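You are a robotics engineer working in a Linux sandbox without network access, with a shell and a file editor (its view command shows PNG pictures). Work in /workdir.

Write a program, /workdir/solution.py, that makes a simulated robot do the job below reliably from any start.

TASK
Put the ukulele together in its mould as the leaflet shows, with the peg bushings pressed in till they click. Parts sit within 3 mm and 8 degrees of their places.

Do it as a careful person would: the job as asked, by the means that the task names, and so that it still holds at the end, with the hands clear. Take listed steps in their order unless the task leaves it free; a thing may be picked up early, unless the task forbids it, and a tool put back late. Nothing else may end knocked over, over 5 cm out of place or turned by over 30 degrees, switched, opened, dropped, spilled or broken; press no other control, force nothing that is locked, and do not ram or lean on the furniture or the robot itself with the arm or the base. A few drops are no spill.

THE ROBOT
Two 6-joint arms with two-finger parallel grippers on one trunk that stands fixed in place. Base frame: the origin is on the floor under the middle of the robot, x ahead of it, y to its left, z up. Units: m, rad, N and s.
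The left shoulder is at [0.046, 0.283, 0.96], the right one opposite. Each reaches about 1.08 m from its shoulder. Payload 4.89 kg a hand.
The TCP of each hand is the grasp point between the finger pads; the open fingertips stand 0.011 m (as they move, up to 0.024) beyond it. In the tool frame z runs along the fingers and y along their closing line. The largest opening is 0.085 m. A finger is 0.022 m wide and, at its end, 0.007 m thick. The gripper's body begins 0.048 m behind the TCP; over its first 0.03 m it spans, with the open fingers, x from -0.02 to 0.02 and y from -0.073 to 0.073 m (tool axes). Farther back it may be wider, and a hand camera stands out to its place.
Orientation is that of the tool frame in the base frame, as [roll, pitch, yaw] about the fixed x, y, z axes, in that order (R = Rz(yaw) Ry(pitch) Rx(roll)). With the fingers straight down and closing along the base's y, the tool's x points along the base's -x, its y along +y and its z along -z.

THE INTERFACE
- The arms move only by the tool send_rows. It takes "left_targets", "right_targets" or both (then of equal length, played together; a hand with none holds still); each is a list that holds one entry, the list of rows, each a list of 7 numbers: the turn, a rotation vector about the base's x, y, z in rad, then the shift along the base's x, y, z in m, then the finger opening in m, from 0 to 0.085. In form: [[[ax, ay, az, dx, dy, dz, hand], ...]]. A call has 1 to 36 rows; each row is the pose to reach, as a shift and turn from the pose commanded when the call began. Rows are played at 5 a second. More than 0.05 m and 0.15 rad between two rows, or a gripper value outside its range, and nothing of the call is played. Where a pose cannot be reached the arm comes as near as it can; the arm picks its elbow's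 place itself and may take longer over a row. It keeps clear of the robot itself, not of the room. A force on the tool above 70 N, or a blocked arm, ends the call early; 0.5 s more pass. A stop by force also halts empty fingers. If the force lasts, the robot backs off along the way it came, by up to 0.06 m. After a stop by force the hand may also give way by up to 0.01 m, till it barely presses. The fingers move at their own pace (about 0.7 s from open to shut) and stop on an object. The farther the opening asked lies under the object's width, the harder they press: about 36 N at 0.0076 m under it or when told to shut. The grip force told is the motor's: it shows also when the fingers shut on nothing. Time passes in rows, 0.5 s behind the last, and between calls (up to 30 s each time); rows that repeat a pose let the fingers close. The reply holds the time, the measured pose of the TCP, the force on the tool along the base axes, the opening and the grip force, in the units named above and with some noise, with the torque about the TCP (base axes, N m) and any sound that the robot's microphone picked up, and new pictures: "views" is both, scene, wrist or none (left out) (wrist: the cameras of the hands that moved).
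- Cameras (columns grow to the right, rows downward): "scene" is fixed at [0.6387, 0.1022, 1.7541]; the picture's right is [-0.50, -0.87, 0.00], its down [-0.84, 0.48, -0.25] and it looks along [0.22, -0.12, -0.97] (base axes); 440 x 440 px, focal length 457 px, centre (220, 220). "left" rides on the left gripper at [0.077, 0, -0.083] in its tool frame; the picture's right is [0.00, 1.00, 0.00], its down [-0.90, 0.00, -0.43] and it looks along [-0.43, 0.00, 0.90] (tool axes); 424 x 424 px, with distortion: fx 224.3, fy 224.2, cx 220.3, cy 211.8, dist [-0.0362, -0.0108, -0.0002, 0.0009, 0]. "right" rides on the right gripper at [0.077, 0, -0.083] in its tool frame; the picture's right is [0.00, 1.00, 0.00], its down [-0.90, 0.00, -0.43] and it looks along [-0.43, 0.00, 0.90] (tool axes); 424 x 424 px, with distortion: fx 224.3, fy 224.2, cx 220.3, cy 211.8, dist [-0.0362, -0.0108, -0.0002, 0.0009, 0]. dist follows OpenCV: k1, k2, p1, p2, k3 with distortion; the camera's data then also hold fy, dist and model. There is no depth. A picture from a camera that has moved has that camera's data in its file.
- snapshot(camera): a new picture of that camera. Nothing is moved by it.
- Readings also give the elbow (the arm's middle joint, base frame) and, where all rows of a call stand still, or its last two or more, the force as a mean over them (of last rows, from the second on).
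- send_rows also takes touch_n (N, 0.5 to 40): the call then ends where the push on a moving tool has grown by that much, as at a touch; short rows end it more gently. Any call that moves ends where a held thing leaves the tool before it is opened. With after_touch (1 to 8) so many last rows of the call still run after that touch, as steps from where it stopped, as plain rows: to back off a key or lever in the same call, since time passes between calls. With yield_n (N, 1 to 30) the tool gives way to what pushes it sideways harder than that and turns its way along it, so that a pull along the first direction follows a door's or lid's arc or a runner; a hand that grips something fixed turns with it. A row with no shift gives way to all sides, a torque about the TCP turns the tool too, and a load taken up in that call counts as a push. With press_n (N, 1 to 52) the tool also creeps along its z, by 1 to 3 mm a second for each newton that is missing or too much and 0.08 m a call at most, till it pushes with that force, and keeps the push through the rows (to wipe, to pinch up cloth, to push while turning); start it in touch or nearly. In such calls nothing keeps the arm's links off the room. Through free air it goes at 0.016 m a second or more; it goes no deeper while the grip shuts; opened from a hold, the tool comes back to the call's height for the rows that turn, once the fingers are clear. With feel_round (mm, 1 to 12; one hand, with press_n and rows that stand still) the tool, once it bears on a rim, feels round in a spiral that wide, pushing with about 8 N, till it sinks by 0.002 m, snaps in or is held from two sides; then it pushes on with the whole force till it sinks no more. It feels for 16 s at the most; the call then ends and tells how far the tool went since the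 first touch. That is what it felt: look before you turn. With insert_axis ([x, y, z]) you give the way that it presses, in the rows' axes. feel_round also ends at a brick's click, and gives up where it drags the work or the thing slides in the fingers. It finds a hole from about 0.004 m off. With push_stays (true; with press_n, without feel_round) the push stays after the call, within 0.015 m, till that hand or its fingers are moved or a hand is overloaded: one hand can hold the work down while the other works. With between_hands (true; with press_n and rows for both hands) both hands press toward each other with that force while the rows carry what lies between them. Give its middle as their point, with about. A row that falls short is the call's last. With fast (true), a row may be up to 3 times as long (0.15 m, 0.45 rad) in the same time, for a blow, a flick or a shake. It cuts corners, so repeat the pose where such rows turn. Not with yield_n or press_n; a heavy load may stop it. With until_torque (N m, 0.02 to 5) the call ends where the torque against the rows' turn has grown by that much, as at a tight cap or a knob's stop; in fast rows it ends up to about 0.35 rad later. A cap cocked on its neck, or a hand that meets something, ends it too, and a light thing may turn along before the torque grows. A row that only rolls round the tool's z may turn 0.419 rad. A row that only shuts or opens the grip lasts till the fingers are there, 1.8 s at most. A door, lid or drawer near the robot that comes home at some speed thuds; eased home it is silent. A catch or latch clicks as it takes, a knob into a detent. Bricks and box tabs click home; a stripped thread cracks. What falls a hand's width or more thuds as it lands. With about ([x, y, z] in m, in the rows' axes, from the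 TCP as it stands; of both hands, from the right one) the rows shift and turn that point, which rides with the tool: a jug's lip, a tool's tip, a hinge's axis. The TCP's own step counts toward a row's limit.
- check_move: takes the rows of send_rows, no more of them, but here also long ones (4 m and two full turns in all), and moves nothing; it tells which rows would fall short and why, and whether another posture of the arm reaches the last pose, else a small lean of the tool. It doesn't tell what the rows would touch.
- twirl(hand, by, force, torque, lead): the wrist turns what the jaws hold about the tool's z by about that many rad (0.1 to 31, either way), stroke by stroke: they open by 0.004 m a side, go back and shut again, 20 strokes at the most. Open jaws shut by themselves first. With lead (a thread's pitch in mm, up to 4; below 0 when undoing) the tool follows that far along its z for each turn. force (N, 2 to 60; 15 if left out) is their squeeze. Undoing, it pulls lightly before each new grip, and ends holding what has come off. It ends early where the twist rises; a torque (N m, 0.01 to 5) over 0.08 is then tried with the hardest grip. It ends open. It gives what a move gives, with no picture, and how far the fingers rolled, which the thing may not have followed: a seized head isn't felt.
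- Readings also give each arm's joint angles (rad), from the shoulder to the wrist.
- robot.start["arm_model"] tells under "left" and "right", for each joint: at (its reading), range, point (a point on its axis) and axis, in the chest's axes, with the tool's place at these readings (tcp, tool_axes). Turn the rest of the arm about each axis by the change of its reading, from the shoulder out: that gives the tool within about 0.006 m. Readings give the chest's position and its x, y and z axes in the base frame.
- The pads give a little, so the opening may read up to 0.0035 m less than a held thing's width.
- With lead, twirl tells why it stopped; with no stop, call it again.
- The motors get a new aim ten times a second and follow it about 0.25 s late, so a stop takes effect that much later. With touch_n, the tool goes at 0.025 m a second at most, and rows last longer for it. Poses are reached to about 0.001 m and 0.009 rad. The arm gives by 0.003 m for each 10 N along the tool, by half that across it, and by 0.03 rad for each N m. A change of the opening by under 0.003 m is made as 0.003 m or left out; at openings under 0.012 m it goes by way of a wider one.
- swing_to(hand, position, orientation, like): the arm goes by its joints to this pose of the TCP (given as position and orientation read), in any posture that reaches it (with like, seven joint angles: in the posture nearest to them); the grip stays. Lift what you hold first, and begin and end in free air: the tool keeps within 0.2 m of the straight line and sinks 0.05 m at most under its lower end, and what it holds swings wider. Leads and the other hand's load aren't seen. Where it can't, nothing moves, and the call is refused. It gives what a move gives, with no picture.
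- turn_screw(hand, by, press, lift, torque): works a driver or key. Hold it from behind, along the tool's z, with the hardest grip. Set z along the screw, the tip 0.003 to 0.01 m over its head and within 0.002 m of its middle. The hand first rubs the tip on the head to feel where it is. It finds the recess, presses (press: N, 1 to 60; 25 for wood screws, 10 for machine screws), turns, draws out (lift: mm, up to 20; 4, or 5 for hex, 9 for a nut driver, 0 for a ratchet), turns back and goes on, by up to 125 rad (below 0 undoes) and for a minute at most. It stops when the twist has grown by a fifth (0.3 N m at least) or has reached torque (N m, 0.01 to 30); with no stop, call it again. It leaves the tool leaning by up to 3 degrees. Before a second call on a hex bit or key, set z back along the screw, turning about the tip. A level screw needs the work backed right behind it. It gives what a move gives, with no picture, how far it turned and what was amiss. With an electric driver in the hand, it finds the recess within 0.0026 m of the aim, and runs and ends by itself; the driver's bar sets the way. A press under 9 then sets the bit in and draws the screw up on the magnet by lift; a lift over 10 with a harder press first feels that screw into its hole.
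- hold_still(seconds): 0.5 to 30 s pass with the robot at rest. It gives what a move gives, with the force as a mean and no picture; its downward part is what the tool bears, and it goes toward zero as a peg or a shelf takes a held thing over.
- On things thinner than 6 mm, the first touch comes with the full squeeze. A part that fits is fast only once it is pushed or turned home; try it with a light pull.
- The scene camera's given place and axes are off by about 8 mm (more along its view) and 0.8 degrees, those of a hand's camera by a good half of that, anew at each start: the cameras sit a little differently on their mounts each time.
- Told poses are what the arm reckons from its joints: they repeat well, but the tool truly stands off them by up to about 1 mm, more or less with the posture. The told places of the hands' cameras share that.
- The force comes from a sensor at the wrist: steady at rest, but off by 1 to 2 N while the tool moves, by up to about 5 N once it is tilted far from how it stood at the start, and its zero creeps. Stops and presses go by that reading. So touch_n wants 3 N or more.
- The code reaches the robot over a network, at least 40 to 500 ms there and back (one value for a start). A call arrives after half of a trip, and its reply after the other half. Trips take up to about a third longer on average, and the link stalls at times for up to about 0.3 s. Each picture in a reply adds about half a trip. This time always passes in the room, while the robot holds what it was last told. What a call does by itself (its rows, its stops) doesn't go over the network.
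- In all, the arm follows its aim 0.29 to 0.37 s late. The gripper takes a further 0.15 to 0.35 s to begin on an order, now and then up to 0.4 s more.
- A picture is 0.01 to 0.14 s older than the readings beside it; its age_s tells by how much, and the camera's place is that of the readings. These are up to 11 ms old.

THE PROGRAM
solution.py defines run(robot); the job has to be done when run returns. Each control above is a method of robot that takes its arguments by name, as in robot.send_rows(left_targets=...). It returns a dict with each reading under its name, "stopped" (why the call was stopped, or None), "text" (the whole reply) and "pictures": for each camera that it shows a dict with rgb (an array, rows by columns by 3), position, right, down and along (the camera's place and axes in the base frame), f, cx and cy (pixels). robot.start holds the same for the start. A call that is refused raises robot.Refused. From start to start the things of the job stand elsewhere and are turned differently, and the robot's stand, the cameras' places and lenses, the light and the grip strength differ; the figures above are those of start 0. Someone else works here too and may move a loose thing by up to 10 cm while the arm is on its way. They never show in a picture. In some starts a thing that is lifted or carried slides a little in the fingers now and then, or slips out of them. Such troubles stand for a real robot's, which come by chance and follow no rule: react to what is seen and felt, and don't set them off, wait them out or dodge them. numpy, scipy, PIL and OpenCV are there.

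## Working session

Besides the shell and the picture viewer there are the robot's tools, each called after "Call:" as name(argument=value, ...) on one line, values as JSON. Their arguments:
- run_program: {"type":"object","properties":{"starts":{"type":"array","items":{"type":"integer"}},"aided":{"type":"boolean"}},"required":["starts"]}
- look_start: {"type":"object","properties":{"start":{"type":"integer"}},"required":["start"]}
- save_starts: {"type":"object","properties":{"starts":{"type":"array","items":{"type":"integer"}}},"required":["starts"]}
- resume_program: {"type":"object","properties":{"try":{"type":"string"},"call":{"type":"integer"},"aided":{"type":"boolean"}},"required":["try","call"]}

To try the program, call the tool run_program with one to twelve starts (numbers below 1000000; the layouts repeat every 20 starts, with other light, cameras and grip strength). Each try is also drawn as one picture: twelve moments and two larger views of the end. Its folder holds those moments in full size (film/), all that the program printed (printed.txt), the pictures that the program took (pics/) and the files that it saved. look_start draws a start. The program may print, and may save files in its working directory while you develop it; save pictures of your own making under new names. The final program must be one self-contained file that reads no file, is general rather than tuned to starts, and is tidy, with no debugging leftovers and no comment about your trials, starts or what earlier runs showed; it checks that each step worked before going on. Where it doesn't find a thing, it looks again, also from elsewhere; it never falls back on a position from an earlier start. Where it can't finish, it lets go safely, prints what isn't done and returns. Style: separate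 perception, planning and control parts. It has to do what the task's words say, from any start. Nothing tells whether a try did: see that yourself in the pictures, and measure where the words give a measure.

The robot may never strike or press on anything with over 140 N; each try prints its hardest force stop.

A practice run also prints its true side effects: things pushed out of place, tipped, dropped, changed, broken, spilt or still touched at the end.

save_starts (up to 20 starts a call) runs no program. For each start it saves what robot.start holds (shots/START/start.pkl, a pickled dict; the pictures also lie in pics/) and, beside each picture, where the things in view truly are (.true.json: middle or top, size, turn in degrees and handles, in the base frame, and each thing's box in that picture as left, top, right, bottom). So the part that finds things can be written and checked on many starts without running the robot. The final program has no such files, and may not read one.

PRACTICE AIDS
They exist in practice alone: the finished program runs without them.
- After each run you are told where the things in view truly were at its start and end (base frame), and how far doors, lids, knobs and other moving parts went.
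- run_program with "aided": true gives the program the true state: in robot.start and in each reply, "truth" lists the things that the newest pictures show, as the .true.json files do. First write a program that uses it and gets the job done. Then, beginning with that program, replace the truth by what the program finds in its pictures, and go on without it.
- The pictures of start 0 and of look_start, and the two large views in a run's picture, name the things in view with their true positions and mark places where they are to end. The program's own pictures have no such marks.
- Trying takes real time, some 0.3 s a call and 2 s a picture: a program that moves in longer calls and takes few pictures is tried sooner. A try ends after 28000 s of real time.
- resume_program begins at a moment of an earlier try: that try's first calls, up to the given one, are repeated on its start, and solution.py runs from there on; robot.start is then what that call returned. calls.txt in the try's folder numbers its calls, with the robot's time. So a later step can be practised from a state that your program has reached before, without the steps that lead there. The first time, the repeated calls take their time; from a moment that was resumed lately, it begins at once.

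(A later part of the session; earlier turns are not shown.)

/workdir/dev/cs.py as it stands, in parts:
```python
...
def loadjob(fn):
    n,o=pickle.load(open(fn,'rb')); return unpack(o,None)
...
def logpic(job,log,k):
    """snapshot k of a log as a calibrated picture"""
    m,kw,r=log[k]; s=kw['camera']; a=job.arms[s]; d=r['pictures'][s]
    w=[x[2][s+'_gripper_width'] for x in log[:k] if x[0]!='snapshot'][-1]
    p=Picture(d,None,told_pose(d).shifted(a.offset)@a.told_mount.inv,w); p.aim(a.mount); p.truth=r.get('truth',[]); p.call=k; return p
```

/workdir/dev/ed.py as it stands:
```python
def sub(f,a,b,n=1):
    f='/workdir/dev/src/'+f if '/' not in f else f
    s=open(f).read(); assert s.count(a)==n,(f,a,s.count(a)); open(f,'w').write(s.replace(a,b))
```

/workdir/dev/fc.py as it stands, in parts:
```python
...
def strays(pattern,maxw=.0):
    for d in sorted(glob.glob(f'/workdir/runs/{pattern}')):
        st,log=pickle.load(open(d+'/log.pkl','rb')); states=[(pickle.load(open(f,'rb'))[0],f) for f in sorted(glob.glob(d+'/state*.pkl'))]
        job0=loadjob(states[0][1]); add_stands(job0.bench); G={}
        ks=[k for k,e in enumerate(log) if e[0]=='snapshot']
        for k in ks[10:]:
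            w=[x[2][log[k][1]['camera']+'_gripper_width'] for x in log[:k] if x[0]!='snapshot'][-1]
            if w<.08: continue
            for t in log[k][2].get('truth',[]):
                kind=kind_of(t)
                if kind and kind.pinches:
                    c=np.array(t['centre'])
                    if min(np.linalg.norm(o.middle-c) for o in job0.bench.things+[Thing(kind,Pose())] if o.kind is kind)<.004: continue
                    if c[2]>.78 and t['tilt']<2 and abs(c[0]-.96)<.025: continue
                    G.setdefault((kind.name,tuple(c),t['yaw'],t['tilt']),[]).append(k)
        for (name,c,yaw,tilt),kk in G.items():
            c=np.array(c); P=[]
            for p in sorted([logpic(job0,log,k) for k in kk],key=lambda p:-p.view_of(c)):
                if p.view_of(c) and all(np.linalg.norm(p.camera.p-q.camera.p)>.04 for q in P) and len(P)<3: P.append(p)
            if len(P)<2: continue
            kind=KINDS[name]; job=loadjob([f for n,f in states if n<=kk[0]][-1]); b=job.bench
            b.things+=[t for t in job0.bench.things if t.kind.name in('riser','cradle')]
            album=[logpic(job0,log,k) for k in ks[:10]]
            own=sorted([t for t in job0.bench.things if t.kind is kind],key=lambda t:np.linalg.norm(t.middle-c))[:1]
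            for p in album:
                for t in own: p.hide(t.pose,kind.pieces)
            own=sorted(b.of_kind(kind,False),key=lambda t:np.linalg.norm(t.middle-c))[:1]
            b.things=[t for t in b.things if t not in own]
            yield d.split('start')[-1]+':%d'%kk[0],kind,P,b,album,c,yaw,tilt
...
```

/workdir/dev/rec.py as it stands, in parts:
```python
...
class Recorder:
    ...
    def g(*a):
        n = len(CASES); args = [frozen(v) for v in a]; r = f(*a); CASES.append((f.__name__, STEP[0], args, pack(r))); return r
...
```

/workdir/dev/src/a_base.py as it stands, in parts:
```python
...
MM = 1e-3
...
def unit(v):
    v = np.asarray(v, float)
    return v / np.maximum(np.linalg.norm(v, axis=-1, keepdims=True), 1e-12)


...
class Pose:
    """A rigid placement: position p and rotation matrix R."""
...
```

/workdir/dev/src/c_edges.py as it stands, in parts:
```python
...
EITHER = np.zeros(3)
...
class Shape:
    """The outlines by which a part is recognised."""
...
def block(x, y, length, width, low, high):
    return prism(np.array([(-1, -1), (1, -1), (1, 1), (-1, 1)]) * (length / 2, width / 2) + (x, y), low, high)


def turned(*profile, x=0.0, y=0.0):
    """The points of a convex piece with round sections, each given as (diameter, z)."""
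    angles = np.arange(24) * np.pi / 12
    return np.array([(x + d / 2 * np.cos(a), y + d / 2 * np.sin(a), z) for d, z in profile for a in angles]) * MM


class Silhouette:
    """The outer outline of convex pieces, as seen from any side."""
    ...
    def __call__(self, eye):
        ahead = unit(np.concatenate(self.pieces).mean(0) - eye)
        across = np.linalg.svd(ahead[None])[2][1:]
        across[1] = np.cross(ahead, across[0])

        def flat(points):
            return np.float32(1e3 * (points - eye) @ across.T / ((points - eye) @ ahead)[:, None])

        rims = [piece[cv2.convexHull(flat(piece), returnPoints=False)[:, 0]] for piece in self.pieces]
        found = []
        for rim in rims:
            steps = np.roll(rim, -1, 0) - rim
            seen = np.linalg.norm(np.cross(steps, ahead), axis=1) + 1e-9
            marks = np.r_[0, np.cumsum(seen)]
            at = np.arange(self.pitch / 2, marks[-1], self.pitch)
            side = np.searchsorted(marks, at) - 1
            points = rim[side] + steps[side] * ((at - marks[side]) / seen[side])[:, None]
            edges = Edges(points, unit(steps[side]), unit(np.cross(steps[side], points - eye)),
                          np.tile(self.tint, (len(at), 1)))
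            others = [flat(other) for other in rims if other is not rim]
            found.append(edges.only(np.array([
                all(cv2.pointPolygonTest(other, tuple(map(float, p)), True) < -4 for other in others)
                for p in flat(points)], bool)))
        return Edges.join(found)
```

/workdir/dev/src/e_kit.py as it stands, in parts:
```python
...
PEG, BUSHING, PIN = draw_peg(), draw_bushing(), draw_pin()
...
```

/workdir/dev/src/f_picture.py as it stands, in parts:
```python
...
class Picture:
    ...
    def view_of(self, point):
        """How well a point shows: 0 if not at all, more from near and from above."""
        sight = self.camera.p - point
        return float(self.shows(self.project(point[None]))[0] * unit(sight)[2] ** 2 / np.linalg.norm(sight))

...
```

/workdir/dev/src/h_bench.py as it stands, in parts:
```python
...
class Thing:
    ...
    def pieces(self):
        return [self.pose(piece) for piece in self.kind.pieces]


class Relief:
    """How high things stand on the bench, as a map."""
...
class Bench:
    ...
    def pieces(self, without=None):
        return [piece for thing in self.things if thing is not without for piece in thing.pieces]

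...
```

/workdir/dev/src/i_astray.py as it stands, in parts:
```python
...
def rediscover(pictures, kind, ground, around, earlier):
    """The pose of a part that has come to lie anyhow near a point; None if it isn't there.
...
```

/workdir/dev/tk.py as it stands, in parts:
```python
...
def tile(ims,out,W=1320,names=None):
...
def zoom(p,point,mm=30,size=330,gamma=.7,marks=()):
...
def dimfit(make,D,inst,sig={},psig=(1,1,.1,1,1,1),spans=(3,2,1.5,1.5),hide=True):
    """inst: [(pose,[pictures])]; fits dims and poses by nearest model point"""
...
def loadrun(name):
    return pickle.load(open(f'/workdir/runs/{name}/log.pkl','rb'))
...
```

```bash
cd /workdir/dev; cat > e_.py <<'E'
from ed import sub
sub('c_edges.py','''        ahead = unit(np.concatenate(self.pieces).mean(0) - eye)
''','''        sight = np.concatenate(self.pieces).mean(0) - eye
        ahead = unit(sight)
''')
sub('c_edges.py','np.float32(1e3 * (points - eye) @ across.T / ((points - eye) @ ahead)[:, None])','np.float32((sight @ ahead) / MM * (points - eye) @ across.T / ((points - eye) @ ahead)[:, None])')
sub('c_edges.py','True) < -4 for other','True) < -0.45 for other')
sub('/workdir/dev/fc.py',"NAMES={","NAMES={'bridge pin':PIN,")
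sub('/workdir/dev/fc.py',"for o in job0.bench.things+[Thing(kind,Pose())] if o.kind is kind)<.004","for o in job0.bench.things+[Thing(kind,Pose())] if o.kind is kind)<.0055")
E
python e_.py; python fc.py '039_*' s 2>&1 | tail -30
```

```text
120:305 tuning peg 3 tilt 90 -> [ 0.2  1.  -1.5] 90 [(0.73, -1, 1), (0.65, -1, 0)] wrong 0.55 7s
121:425 tuning peg 3 tilt 6 -> None None [(0.6, -46, 0), (0.45, -40, 1)] wrong 0.45 8s
121:425 tuning peg 3 tilt 0 -> [-0.4  0.6  0.7] 4 [(0.67, 1, 0), (0.63, -3, 1)] wrong 0.42 8s
121:484 tuning peg 3 tilt 90 -> [ 0.7 -0.4 -2.4] 100 [(0.69, -2, 0), (0.64, -2, 0)] wrong 0.47 8s
121:562 neck 3 tilt 3 -> None None [(0.23, -25, 1), (0.19, -15, 1)] wrong 0.23 9s
121:562 tuning peg 3 tilt 5 -> None None [(0.44, -4, 0), (0.43, -41, 1)] wrong 0.44 7s
127:398 fretboard 3 tilt 158 -> [0.6 0.3 2. ] 22 [(0.68, 0, 0), (0.47, -11, 1)] wrong 0.34 4s
127:540 bridge pin 3 tilt 127 -> [1.4 0.8 1.8] 121 [(0.93, -4, 0), (0.92, -16, 1)] wrong 0.75 5s
127:540 saddle 3 tilt 10 -> [1.1 1.3 0.8] 10 [(0.81, -6, 0), (0.76, -7, 1)] wrong 0.57 5s
127:562 bridge pin 3 tilt 85 -> [ 0.9 -1.7  0.7] 86 [(1.04, -1, 1), (0.99, -2, 0)] wrong 0.24 5s
131:240 soundboard 3 tilt 12 -> [ 0.5 -0.3 -2.9] 12 [(1.0, -1, 0), (1.0, -1, 0)] wrong 0.46 4s
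132:263 soundboard 3 tilt 0 -> [-0.1  0.1 -3.3] 0 [(1.06, 0, 1), (1.0, 0, 0)] wrong 0.45 3s
133:437 tuning peg 3 tilt 64 -> None None [(0.71, -14, 1), (0.65, -17, 0)] wrong 0.52 6s
133:459 tuning peg 3 tilt 64 -> None None [(0.61, -14, 1), (0.58, -15, 1)] wrong 0.50 6s
133:487 tuning peg 3 tilt 65 -> None None [(0.39, 56, 1), (0.37, -54, 1)] wrong 0.39 7s
133:509 tuning peg 3 tilt 65 -> None None [(0.46, -54, 1), (0.41, -54, 0)] wrong 0.46 7s
134:369 peg bushing 2 tilt 70 -> None None [(0.64, -42, 1), (0.45, 37, 1)] wrong 0.45 4s
134:448 fretboard 2 tilt 11 -> [-0.7  0.6  0.6] 11 [(0.97, 0, 0), (0.97, 0, 0)] wrong 0.72 4s
134:461 fretboard 3 tilt 6 -> [-0.9  0.3 -0.2] 6 [(1.0, 0, 0), (0.6, -2, 1)] wrong 0.59 3s
136:142 soundboard 3 tilt 3 -> [ 0.2 -0.3 -1.6] 3 [(0.93, -2, 0), (0.86, -3, 1)] wrong 0.20 4s
137:180 soundboard 2 tilt 0 -> [-0.7 -0.2 -3. ] 0 [(1.06, 0, 1), (1.0, -1, 0)] wrong 0.56 3s
137:289 neck 2 tilt 0 -> [-1.1  0.9 -0.7] 0 [(1.04, -5, 1), (0.98, -5, 0)] wrong 0.36 5s
138:201 soundboard 3 tilt 4 -> None None [(0.27, -11, 1), (0.18, -9, 1)] wrong 0.27 6s
139:509 tuning peg 3 tilt 90 -> [-0.8 -0.9  0.6] 98 [(0.76, -1, 0), (0.76, 1, 1)] wrong 0.50 6s
```

View /workdir/v/a.png

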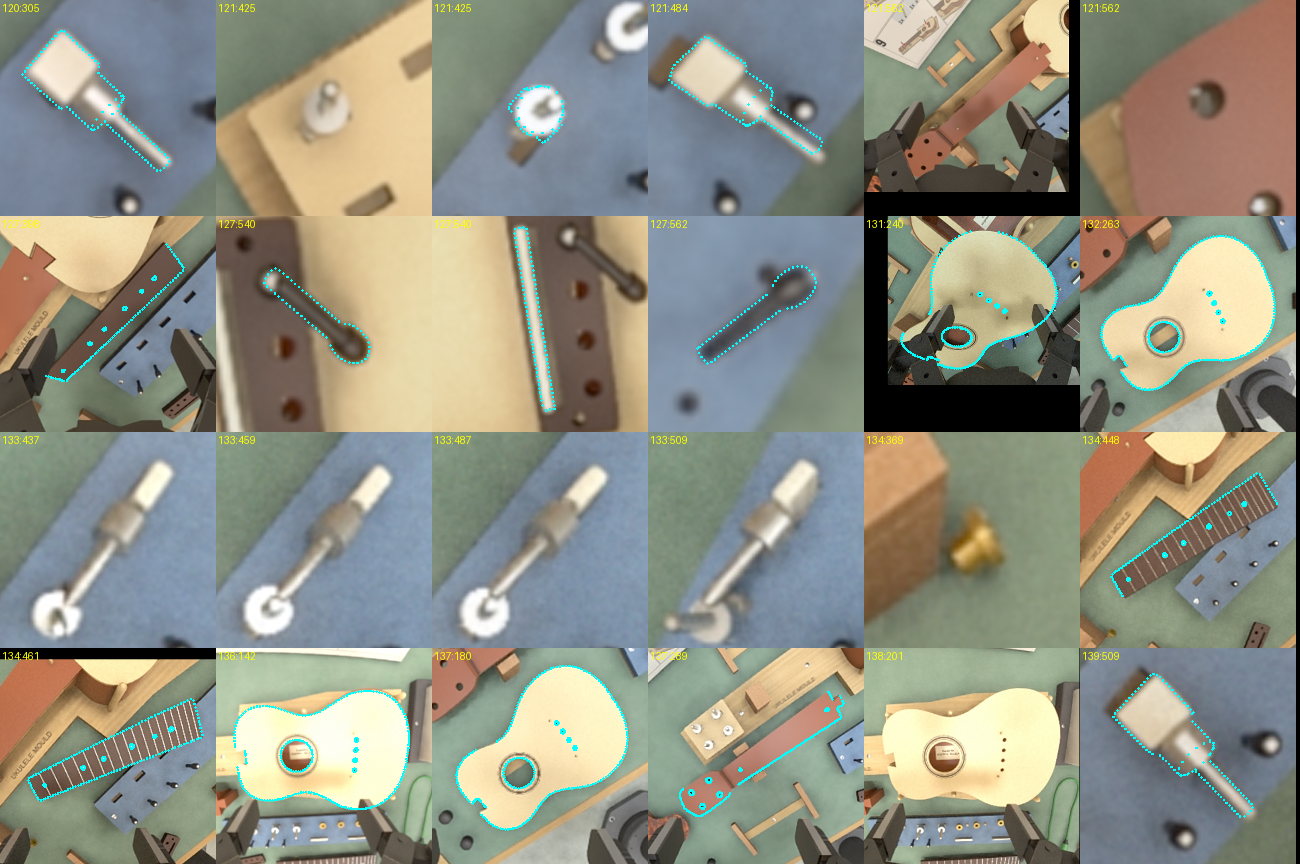

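```bash
cd /workdir/dev; cat > k6.py <<'E'
from fc import *
inst=[];ims=[]
for n,kind,P,b,album,c,yaw,tilt in strays('039_start1[23][019]'):
    if kind is PEG and tilt==90:
        r=rediscover(P,kind,Relief(b.floor,b.pieces()),c,album); inst.append((r,P))
def make(g): return Shape(Silhouette([block(0,0,g.w,6.4,0,g.h),turned((g.d,g.a),(g.d,g.b)),turned((g.p,g.b),(g.p,g.t))],EITHER,.8))
S,poses=dimfit(make,dict(w=16,h=14.8,d=13.1,a=15.2,b=26.2,p=5,t=49.7),inst,psig=(1,1,1,20,20,20))
for (r,P),q in zip(inst,poses):
    for p in P[:2]: ims.append(zoom(p,q(PEG.middle),29,325,marks=[(S,q)]))
st,log=loadrun('039_start134'); job=loadjob('/workdir/runs/039_start134/state09.pkl'); c=np.array([.852,.199,.745])
P=sorted([logpic(job,log,k) for k,e in enumerate(log) if e[0]=='snapshot' and k>365],key=lambda p:-p.view_of(c))
ims+=[zoom(p,c,13,325) for p in P[:2]]
tile(ims,'a',W=1300)
E
python k6.py
```

```text
w=14.32(0.05) h=13.81(0.07) d=11.37(0.08) a=14.41(0.17) b=25.68(0.07) p=2.47(0.03) t=50.08(0.12) match 0.86
```

View /workdir/v/a.png

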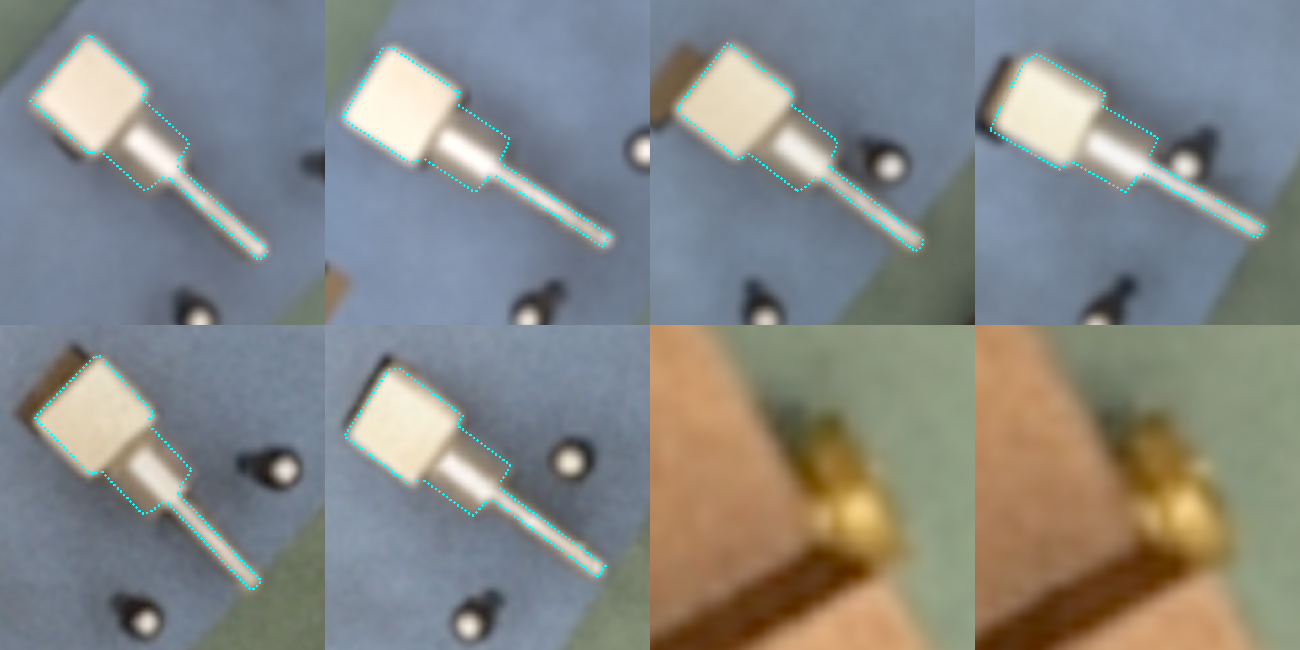

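```bash
cd /workdir/dev; wc -l src/*.py; cat src/a_base.py src/d_hand.py src/e_kit.py
```

```text
   105 src/a_base.py
   178 src/c_edges.py
    56 src/d_hand.py
   313 src/e_kit.py
   158 src/f_picture.py
   143 src/g_search.py
   248 src/h_bench.py
    53 src/i_astray.py
   102 src/m_kinematics.py
    54 src/n_relief.py
   185 src/o_grips.py
   123 src/p_braces.py
   145 src/s_arm.py
   418 src/t_job.py
  2281 total
"""Assembles the soprano ukulele in its mould, in the order of the leaflet.

The file has five parts: geometry, the kit's drawings, perception, planning and control.
Lengths are in metres and angles in radians, except in the drawings, which are in millimetres.
"""
from copy import copy
from dataclasses import dataclass, field
from functools import lru_cache
from itertools import product, takewhile

import cv2
import numpy as np
from scipy.interpolate import CubicSpline
from scipy.spatial import ConvexHull, cKDTree
from scipy.spatial.transform import Rotation

# ======================================================================================
# Geometry
# ======================================================================================

MM = 1e-3
DEG = np.pi / 180
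X, Y, Z = np.eye(3)


def unit(v):
    v = np.asarray(v, float)
    return v / np.maximum(np.linalg.norm(v, axis=-1, keepdims=True), 1e-12)


def turn(vector):
    """The rotation matrix of a rotation vector."""
    return Rotation.from_rotvec(np.asarray(vector, float)).as_matrix()


def turn_vector(matrix):
    return Rotation.from_matrix(matrix).as_rotvec()


def turn_between(a, b):
    """The least rotation that takes one direction to another."""
    axis = np.cross(a, b)
    return turn(unit(axis) * np.arctan2(np.linalg.norm(axis), a @ b))


def wrap(angle, period=2 * np.pi):
    return (angle + period / 2) % period - period / 2


def heading(angle):
    return np.array([np.cos(angle), np.sin(angle), 0.0])


def bearing(vector):
    return float(np.arctan2(vector[1], vector[0]))


class Pose:
    """A rigid placement: position p and rotation matrix R."""

    def __init__(self, p=(0, 0, 0), R=None):
        self.p = np.array(p, float)
        self.R = np.eye(3) if R is None else np.array(R, float)

    @staticmethod
    def level(p, yaw):
        return Pose(p, turn(Z * yaw))

    def __matmul__(self, other):
        return Pose(self.p + self.R @ other.p, self.R @ other.R)

    def __call__(self, points):
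        return np.asarray(points) @ self.R.T + self.p

    @property
    def inv(self):
        return Pose(-self.p @ self.R, self.R.T)

    @property
    def yaw(self):
        return bearing(self.R[:, 0])

    @property
    def tilt(self):
        return float(np.arccos(np.clip(self.R[2, 2], -1, 1)))

    def shifted(self, step):
        return Pose(self.p + step, self.R)

    def at_height(self, z):
        return Pose(np.r_[self.p[:2], z], self.R)

    def toward(self, other, share):
        """The pose that lies this share of the way to the other."""
        return Pose(self.p + (other.p - self.p) * share, turn(turn_vector(other.R @ self.R.T) * share) @ self.R)

    def apart(self, other):
        """The distance and the angle to the other pose."""
        return np.linalg.norm(other.p - self.p), np.linalg.norm(turn_vector(other.R @ self.R.T))

    def nudged(self, twist):
        """This pose shifted along and turned about its own axes."""
        return self @ Pose(twist[:3], turn(twist[3:]))




# The gripper, in its tool frame.
CAMERA_MOUNT = Pose([0.0769, 0, -0.0834], [[0, -0.9026, -0.4305], [1, 0, 0], [0, -0.4305, 0.9026]])
WIDEST = 0.085
FINGER_WIDTH = 0.022


def fingertip(opening):
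    """How far the fingertips stand beyond the TCP; they swing forward as they close."""
    return np.sqrt(0.0575 ** 2 - (0.037 - (WIDEST - opening) / 2) ** 2) - 0.033


def hand_pieces(opening):
    """The gripper as convex pieces: fingers, their links, the body and the camera."""
    y, tip = opening / 2 / MM, fingertip(opening) / MM
    sections = [
        (11, [(y, tip), (y + 7, tip), (y + 7, tip - 38), (y, tip - 38)]),
        (8, [(y + 7, tip - 4), (y + 13, tip - 8), (y + 16, tip - 38), (y + 2, tip - 38)]),
        (14, [(y + 2, tip - 36), (y + 14, tip - 36), (y + 31, tip - 48), (y + 31, tip - 57), (y + 2, tip - 52)]),
        (20, [(y + 1, tip - 42), (y + 8, tip - 38), (y + 15, tip - 45), (21, -78), (6, -74)]),
        (14, [(y + 20, tip - 47), (y + 31, tip - 48), (58 + y / 4, -62 - y / 2), (58 + y / 4, -95), (28, -90)]),
    ]
    pieces = [np.array([(x, side * a, b) for x in (-half, half) for a, b in corners]) * MM
              for half, corners in sections for side in (-1, 1)]
    return pieces + [block(0, 0, 62, 32, -80, -58), turned((76, -63), (76, -190))]


CAMERA_HOUSING = block(70, 0, 64, 56, -135, -70)


def finger_edges(opening):
    """The edges of the fingers that show in the hand's own camera."""
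    y, tip = opening / 2 / MM, fingertip(opening) / MM
    lines = []
    for side in (-1, 1):
        for a, b, outward, tint, count in [
                ((-11, 0.08, -7), (-11, 0.08, -30), -X, DARKER, 8),
                ((-5, -0.12, -0.38), (4, -0.12, -0.38), Z, DARKER, 5),
                ((11, 1.43, -8), (11, 1.43, -33), -Y, LIGHTER, 8),
                ((11, 6.64, -18), (11, 6.64, -33), Y, LIGHTER, 8),
                ((11, 2.5, -37.5), (11, 5.8, -37.5), -Z, LIGHTER, 4)]:
            mirror = np.array([1, side, 1])
            lines.append(line(np.add(a, (0, y, tip)) * mirror, np.add(b, (0, y, tip)) * mirror,
                              outward * mirror, tint, count))
    return Shape(*lines)


def ahead(tool):
    """The level direction that is up in the picture of the tool's camera."""
    return unit(np.cross(Z, tool.R[:, 1]))


def way_out(tool):
    """The steepest way up between the pads."""
    return unit(Z - tool.R[:, 1] * tool.R[2, 1])


@dataclass(eq=False)
class Pinch:
    """Where a part may be held (mm). Without a closing line it is round and any will do.

    'depth' is how far below the point the fingers reach, 'gap' how much wider they come.
    A part is put in only by a pinch that holds it 'steady'.
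    """
    point: tuple
    closing: np.ndarray | None
    width: float
    depth: float
    gap: float = 9.0
    cost: float = 0.0
    steady: bool = True


@dataclass(eq=False)
class Kind:
    """The drawing of a part, with its underside at z = 0.

    'rests' are the heights (mm) above the bench at which it may stand, 'pocket' is how deep it
    stands in the tray, 'turns' the number of ways round that it fits (0: any) and 'grain' the
    mesh (mm) on which it is searched. 'slant' is how far (degrees) it may lie from level,
    and 'likeness' the share of its edges that has to show. It is laid out on its 'stand'.
    'falls' are the turns by which it may fall over; then it is held by its 'side_pinches'.
    'in_hand' and 'anyhow' are its looks between the fingers and from any side.
    """
    name: str
    shape: Shape
    pieces: list
    pinches: list = field(default_factory=list)
    rests: tuple = (0,)
    pocket: float = 0.0
    turns: int = 1
    grain: float = 3.0
    slant: float = 0.1
    likeness: float = 0.5
    stand: "Kind | None" = None
    falls: tuple = ()
    side_pinches: list = field(default_factory=list)
    in_hand: Shape | None = None
    anyhow: Shape | None = None

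    def __post_init__(self):
        self.corners = np.concatenate(self.pieces)
        self.middle = (self.corners.min(0) + self.corners.max(0)) / 2
        self.radius = np.linalg.norm(self.corners - self.middle, axis=1).max()
        self.lies = [turn(vector) for vector in (0 * Z, *self.falls)]

    def look(self, pose):
        """The edges that the part shows in this pose, whatever it lies on."""
        if self.anyhow or pose.tilt < 0.7:
            return (self.anyhow or self.shape).on_any_ground
        return Shape(Silhouette(self.pieces, EITHER, self.grain))


def mirrored(points):
    return np.r_[points, np.asarray(points)[::-1] * (1, -1)]


# The mould, the body, the soundboard and the neck share their x and y: x runs from the neck
# joint toward the tail.
WAIST = np.array([(0.55, 0), (0.71, 15), (1.87, 31.88), (4.93, 42.54), (12.63, 53.31), (25.27, 61.23),
                  (42, 64.15), (59.9, 61.59), (77.88, 55.55), (94.01, 52.26), (110.41, 55.45),
                  (130.38, 66.26), (152.04, 77.89), (178, 82.15), (202.09, 77.72), (220.28, 65.27),
                  (232.86, 46.37), (239.81, 22.25), (240.28, 0)]) * (1, -1)
HEAD = np.array([(-289.14, 0), (-285.5, 10.18), (-281.48, 20), (-276.96, 25.92), (-266, 28.06),
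                 (-240, 27.83), (-217.96, 26.29), (-209.62, 24.26), (-204.59, 20)]) * (1, -1)
PEG_PLACES = [(x, y) for x in (-260.8, -223.85) for y in (15, -15)]
NOTCHES = [(42.88, 61), (178.81, 79)]
BRACE_SECTION = (7, 11.7)
NECK_DOWELS = (-170.62, -14.66)
PIN_ROW = (21, 7, -7, -21)
BOARD, NEST, REST, RIM = 12, 37.1, 51.7, 64.3
NECK_TOP, HEAD_TOP, BRIDGE_TOP = 52.1, 49.25, 8.5


def draw_mould():
    side, lining, inner = curve(WAIST, 3.0), curve(WAIST, 2.0), curve(WAIST, 7.5)
    outlines = [box(x, y, 16.5, 7.05, NEST, DARKER) for x, y in PEG_PLACES]
    outlines += [
        box(-242.33, 0, 77.2, 60.5, NEST, LIGHTER, pitch=5, margin=4),
        Outline([(23.5, -45), (23.5, 45)], RIM, LIGHTER, closed=False, pitch=4),
        Outline([(227.5, 35), (227.5, -35)], RIM, LIGHTER, closed=False, pitch=4),
        *both_sides([(12.7, 0), (12.7, -9.7), (0, -7)], RIM, LIGHTER, pitch=1.5, margin=1.5)]
    for stretch in (lining[4:21], lining[25:60], lining[64:]):
        outlines += both_sides(stretch, RIM, LIGHTER, pitch=99)
    for x, y in NOTCHES:
        for cheek in ([(x - 3.75, -y), (x - 3.75, 4 - y)], [(x + 3.75, 4 - y), (x + 3.75, -y)]):
            outlines += both_sides(cheek, RIM, LIGHTER, pitch=1, margin=0.5)
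    pieces = [block(-158, 0, 274, 71, 0, BOARD),
              prism(mirrored([(-21, -35), (-13, -84), (128, -94), (257, -94)]), 0, BOARD),
              block(-242.33, 0, 77.2, 60.5, BOARD, NEST), block(-159, 0, 24, 32, BOARD, REST),
              prism(mirrored(side[side[:, 0] < 24]), BOARD, RIM),
              prism(mirrored(side[side[:, 0] > 227]), BOARD, RIM)]
    for y in (-1, 1):
        pieces += [prism(np.r_[side[k:k + 5], inner[k:k + 5]] * (1, y), BOARD, RIM) for k in range(16, 80, 4)]
        pieces += [turned((7, BOARD), (7, 74), x=x, y=y * out) for x, out in ((11.5, 58), (95, 56.5), (221, 72))]
    return Kind("mould", Shape(*outlines), pieces)


def draw_base_board():
    """What shows of the mould beside the neck."""
    return Shape(*both_sides([(-195, -35.2), (-23, -35.2)], BOARD, PALER, facing="none", pitch=4),
                 *both_sides([(-20.5, -40), (-14, -80)], BOARD, PALER, facing="none"),
                 *both_sides([(-11, -84.2), (20, -84.2)], BOARD, PALER, facing="none", pitch=3))


def draw_hollow():
    """The open body as it shows from afar: red inside its pale lining."""
    inner = curve(WAIST, 7.5, 36)
    inner = mirrored(inner[(inner[:, 0] > 23.5) & (inner[:, 0] < 228)])
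    return Kind("body", Shape(Outline(inner, RIM, REDDER, pitch=9)), [prism(inner, 0, RIM)], grain=4)


def stand_pieces(span, length, height):
    """Two rails and the low bar that joins them."""
    return [block(x, 0, 10, length, 0, height) for x in (-span / 2, span / 2)] + [block(0, 0, span - 10, 18, 0, 4)]


def draw_soundboard():
    side = curve(WAIST)
    shape = Shape(ring(82.8, 0, 43.3, 2.5, DARKER, count=40),
                  *[ring(164.3, y, 4.8, 2.5, DARKER, count=10) for y in PIN_ROW],
                  *both_sides(side[3:], 2.5, LIGHTER, pitch=99, facing="none"),
                  *both_sides([(13.4, 0), (13.4, -10.56), (0, -7.75)], 2.5, LIGHTER, pitch=2, margin=1.5, facing="none"))
    hole = np.array([82.8, 0])
    sectors = [np.r_[side[a:b + 1:3], side[[b]], hole + 21.5 * unit(side[[a, b]] - hole)]
               for a, b in ((0, 18), (18, 36), (36, 57), (57, 89))]
    pieces = [prism(sector * (1, y), 0, 2.5) for sector in sectors for y in (-1, 1)]

    def across_hole(places, cost, steady):
        spans = hole - mirrored(side[places])
        return [Pinch((*(hole - span / 2 - 10.5 * unit(span)), 1.25), np.r_[unit(span), 0], np.linalg.norm(span) - 21,
                      8, 12, cost, steady) for span in spans]

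    pinches = across_hole(slice(8, 12), 0, True) + across_hole(slice(14, 48, 5), 5, False)
    riser = Kind("riser", Shape(), [piece - 4 * MM * X for piece in stand_pieces(147, 84, 12)])
    return Kind("soundboard", shape, pieces, pinches, rests=(12, 0), stand=riser)


def dowel(x, y, foot):
    """A round-topped locating pin."""
    sections = [(3 * np.cos(angle), foot + 3.2 + 1.5 * np.sin(angle)) for angle in (0, 0.4, 0.8, 1.2, 1.5)]
    return Silhouette([turned((3, foot), *sections, x=x, y=y)], -REDDER, 0.8)


def draw_neck_top():
    """What the fretboard is lined up with."""
    return Shape(*[dowel(x, 0, NECK_TOP) for x in NECK_DOWELS],
                 *both_sides([(-190, -18.08), (-5, -22.4)], NECK_TOP, REDDER, facing="none", pitch=8))


def draw_neck():
    head = curve(HEAD, count=30)
    shape = Shape(*[ring(x, y, 8.3, HEAD_TOP, DARKER) for x, y in PEG_PLACES],
                  *[dowel(x, 0, NECK_TOP) for x in NECK_DOWELS],
                  *both_sides([(-190, -18.06), (0, -22.54), (0, -6), (12.07, -8.5), (12.07, 0)], NECK_TOP, REDDER,
                              facing="none", pitch=3),
                  *both_sides(head, HEAD_TOP, REDDER, facing="none", pitch=99))
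    pieces = [prism(mirrored(head[::3]), 37, HEAD_TOP), block(-197.3, 0, 3.6, 35, NECK_TOP, NECK_TOP + 3),
              prism(mirrored([(-205, -18), (0, -22.54)]), 32, NECK_TOP),
              block(-20, 0, 40, 43, 0, NECK_TOP), block(6, 0, 12, 17, 0, NECK_TOP)]
    pinches = [Pinch((x, 0, NECK_TOP - 6), Y, 45 + x * 0.047, 10, 14) for x in (-115, -100)]
    cradle = [block(-21.5, 0, 24, 66, 0, 37), *[block(-21.5, y, 24, 11, 0, 46) for y in (-27.5, 27.5)]]
    return Kind("neck", shape, pieces, pinches, slant=0.4, stand=Kind("cradle", Shape(), cradle))


def draw_fretboard():
    corners = mirrored([(-114.5, -17.96), (114.5, -23.51)])
    shape = Shape(Outline(corners, 4.7, REDDER, facing="none", pitch=4),
                  *[ring(x, 0, 4.6, 4.7, LIGHTER, count=10) for x in (-35.67, -6.63, 31.15, 81.22)],
                  *[ring(x, 0, 3.5, 4.7, DARKER, count=8) for x in (-95.3, 60.68)])
    pinches = [Pinch((x, 0, 3), Y, 41.5 + x * 0.048, 3.2, 12, abs(x) / 40) for x in (0, -20, 20)]
    return Kind("fretboard", shape, [prism(corners, 0, 5)], pinches, rests=(12, 0), grain=2,
                stand=Kind("riser", Shape(), stand_pieces(140, 29, 12)))


def draw_bridge():
    body = block(0, 0, 24, 70, 0, BRIDGE_TOP)
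    shape = Shape(Silhouette([body], REDDER, 2.5), box(-6, 0, 3.53, 50.7, BRIDGE_TOP, DARKER, pitch=3),
                  *[ring(5.55, y, 5.1, BRIDGE_TOP, DARKER - REDDER, count=10) for y in PIN_ROW],
                  *[ring(0, y, 3.5, BRIDGE_TOP, DARKER - REDDER, count=8) for y in (-30, 30)])
    pinches = [Pinch((0, 0, 5.5), X, 24, 4.2), Pinch((0, 0, 5.5), Y, 70, 4.2)]
    return Kind("bridge", shape, [body], pinches, rests=(0, 14), grain=1.5, falls=(Y * np.pi / 2, -Y * np.pi / 2, Y * np.pi),
                side_pinches=[Pinch((x, 0, 4.25), Y, 70, 4) for x in (-8, 0, 8)])


def draw_bar(name, width, length, height, pinch):
    body = block(0, 0, width, length, 0, height)
    return Kind(name, Shape(Silhouette([body], PALER, width / 2.5)), [body], [pinch], rests=(11, 0), pocket=3, turns=2,
                grain=1.2, falls=(Y * np.pi / 2,), side_pinches=[Pinch((0, 0, height - 3), Y, length, 3)],
                in_hand=Shape(Silhouette([body], EITHER, width / 8)))


def draw_brace(name, length):
    width, height = BRACE_SECTION
    body = block(0, 0, width, length, 0, height)
    sides = np.array([X, -X, Z, -Z])
    faces = [Silhouette([body[(body - body.mean(0)) @ side > 0]], PALER, 2.5) for side in sides]

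    def nearest_face(eye):
        return faces[np.argmax(sides @ eye)](eye)

    places = [y for y in np.arange(-60, 61, 10) if abs(y) < length / 2 - 12]
    pinches = [Pinch((0, y, z), closing, across, depth, cost=abs(y) / 20, steady=abs(y) < 25)
               for y in places for z, closing, across, depth in ((8, X, width, 5), (height / 2, Z, height, 2.6))]
    shape = Shape(nearest_face, Silhouette([body], WARMER, 5))
    return Kind(name, shape, [body], pinches, rests=(8, 4, 0), turns=2, grain=2, slant=0.4, falls=(Y * np.pi / 2,),
                in_hand=Shape(Silhouette([body], EITHER, 0.9)), anyhow=shape)


def draw_peg():
    pieces = [block(0, 0, 16, 6.4, 0, 14.8), turned((13.1, 15.2), (13.1, 26.2)), turned((5, 26.2), (5, 49.7))]
    collar = ring(0, 0, 13.1, 26.2, WARMER)
    shape = Shape(Silhouette(pieces[1:], EITHER), collar, ring(0, 0, 3, 49.7, LIGHTER, count=8))
    in_hand = Shape(arc_toward_eye(ring(0, 0, 13, 26.2, EITHER, count=32), -0.75),
                    Silhouette([turned((4.9, 26.2), (4.9, 48.2), (3.6, 48.8))], EITHER, 0.9))
    return Kind("tuning peg", shape, pieces, [Pinch((0, 0, 20), None, 13.1, 7)], rests=(5, 0), pocket=9, turns=2,
                grain=1.2, falls=(X * np.pi / 2,), side_pinches=[Pinch((0, 0, 42), None, 5, 5)], in_hand=in_hand,
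                anyhow=Shape(Silhouette(pieces, EITHER), collar))


def draw_bushing():
    pieces = [turned((7.8, 0), (7.8, 6.8)), turned((12.4, 6.8), (12.4, 9.7))]
    shape = Shape(Silhouette(pieces, PALER), ring(0, 0, 5.6, 9.7, DARKER, count=12))
    pinches = [Pinch((0, 0, 8.2), None, 12.4, 3.5, 7)]
    return Kind("peg bushing", shape, pieces, pinches, rests=(14, 0), turns=0, grain=1.2, falls=(X * 71 * DEG, X * np.pi),
                side_pinches=pinches + [Pinch((0, 0, 2.5), None, 7.8, 3)])


def draw_pin():
    egg = [(7.8 * np.sqrt(1 - t * t), 25.5 + 5.5 * t) for t in (-0.85, -0.7, -0.4, 0, 0.4, 0.7, 0.88)]
    pieces = [turned((4.2, 0), (4.5, 21)), turned(*egg)]
    shape = Shape(Silhouette(pieces, DARKER), ring(0, 0, 2.8, 30.3, LIGHTER, count=8))
    pinches = [Pinch((0, 0, 25.5), None, 7.8, 5)]
    return Kind("bridge pin", shape, pieces, pinches, rests=(4,), pocket=10, turns=0, grain=1.0, falls=(X * 86 * DEG,),
                side_pinches=pinches)


def draw_tray():
    posts = [(x, 18) for x in (38, 74, 110, 146)]
    shape = Shape(box(0, 0, 341, 68, 14, np.array([0, -1.0, 1.0]), pitch=8, facing="none"),
                  *[ring(x, y, 4.5, 20, WARMER, count=8) for x, y in posts])
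    return Kind("tray", shape, [block(0, 0, 341, 68, 0, 14), *[turned((5, 14), (5, 21), x=x, y=y) for x, y in posts]], grain=2)


def draw_rack():
    shape = Shape(*[box(x, 0, 10, 56, 8, REDDER, pitch=3) for x in (-40, 40)],
                  *both_sides([(-33, -9), (33, -9)], 4, WARMER, pitch=4))
    return Kind("rack", shape, stand_pieces(80, 56, 8), turns=2, grain=2, likeness=0.3)


MOULD, HOLLOW, TRAY, RACK = draw_mould(), draw_hollow(), draw_tray(), draw_rack()
SOUNDBOARD, NECK, FRETBOARD, BRIDGE = draw_soundboard(), draw_neck(), draw_fretboard(), draw_bridge()
SHORT_BRACE, LONG_BRACE = BRACES = draw_brace("short brace", 122), draw_brace("long brace", 158)
PEG, BUSHING, PIN = draw_peg(), draw_bushing(), draw_pin()
NUT = draw_bar("nut", 4.8, 35.5, 9.5, Pinch((0, 0, 7.3), X, 4.8, 3))
SADDLE = draw_bar("saddle", 3, 49.6, 11.3, Pinch((0, 0, 8.8), X, 3, 3.6))


@dataclass(eq=False)
class Step:
    """One part's way into its host. All heights are in millimetres.

    The part meets its host at 'entry' above its seat, where its 'keys' have to be within
    'play' of their places. It may be let go as 'early' above its seat; with a 'drop' it is let
    go at least that high and falls home. Once seated, it hides up to 'sunk'.
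    A 'lead_in' lists the (x, z) by which it passes its seat on the way down, 'views' the
    steps back and aside from which it is sighted, and 'nudge' is the force (N) that helps it over a rim.
    """
    kind: Kind
    host: Kind
    place: tuple
    entry: float
    keys: list
    play: float = 0.25
    early: float = 0.0
    drop: float = 0.0
    sunk: float = 0.0
    lead_in: tuple = ()
    views: tuple = ((22, 0),)
    nudge: float = 8.0
    landmarks: Shape | None = None

    @property
    def seat(self):
        return Pose(np.array(self.place) * MM)


def leaflet():
    """The steps in the order of the leaflet."""
    steps = [Step(kind, MOULD, (x, 0, RIM - 11.7), 11.7, [(0, -y), (0, y)], play=0.4, early=1, sunk=11)
             for kind, (x, y) in zip(BRACES, NOTCHES)]
    steps += [Step(SOUNDBOARD, MOULD, (0, 0, RIM), 9.7, [(10, 0), (220, 0)], play=0.45, early=3.5)]
    steps += [Step(PEG, MOULD, (x, y, NEST - 10.1), 10.1, [(-7, 0), (7, 0)], early=4.5, sunk=10.1)
              for x, y in PEG_PLACES]
    steps += [Step(NECK, MOULD, (0, 0, RIM + 2.5 - NECK_TOP), NECK_TOP, [(6, 0)], play=0.4,
                   lead_in=((-1.6, 42), (-0.4, 29)), nudge=0, landmarks=draw_base_board())]
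    steps += [Step(BUSHING, NECK, (x, y, HEAD_TOP - 6.8), 19.6, [(0, 0)], play=0.3, early=9, drop=9, sunk=6.8)
              for x, y in PEG_PLACES]
    steps += [Step(FRETBOARD, NECK, (-75.33, 0, NECK_TOP), 4.7, [(-95, 0), (61, 0)], play=0.3,
                   views=((130, 36), (22, 36)), landmarks=draw_neck_top()),
              Step(BRIDGE, SOUNDBOARD, (158.75, 0, 2.5), 4.5, [(0, -30), (0, 30)]),
              Step(NUT, NECK, (-192.7, 0, NECK_TOP), 5, [(0, -15), (0, 15)], early=1.5, sunk=3,
                   views=((42, 0),)),
              Step(SADDLE, BRIDGE, (-6, 0, BRIDGE_TOP - 5), 5, [(0, -24), (0, 24)], early=0.5, sunk=5,
                   views=((60, 0),))]
    steps += [Step(PIN, BRIDGE, (5.55, y, BRIDGE_TOP - 22.3), 22.3, [(0, 0)], early=16, drop=8, sunk=22.3)
              for y in PIN_ROW]
    return steps
```

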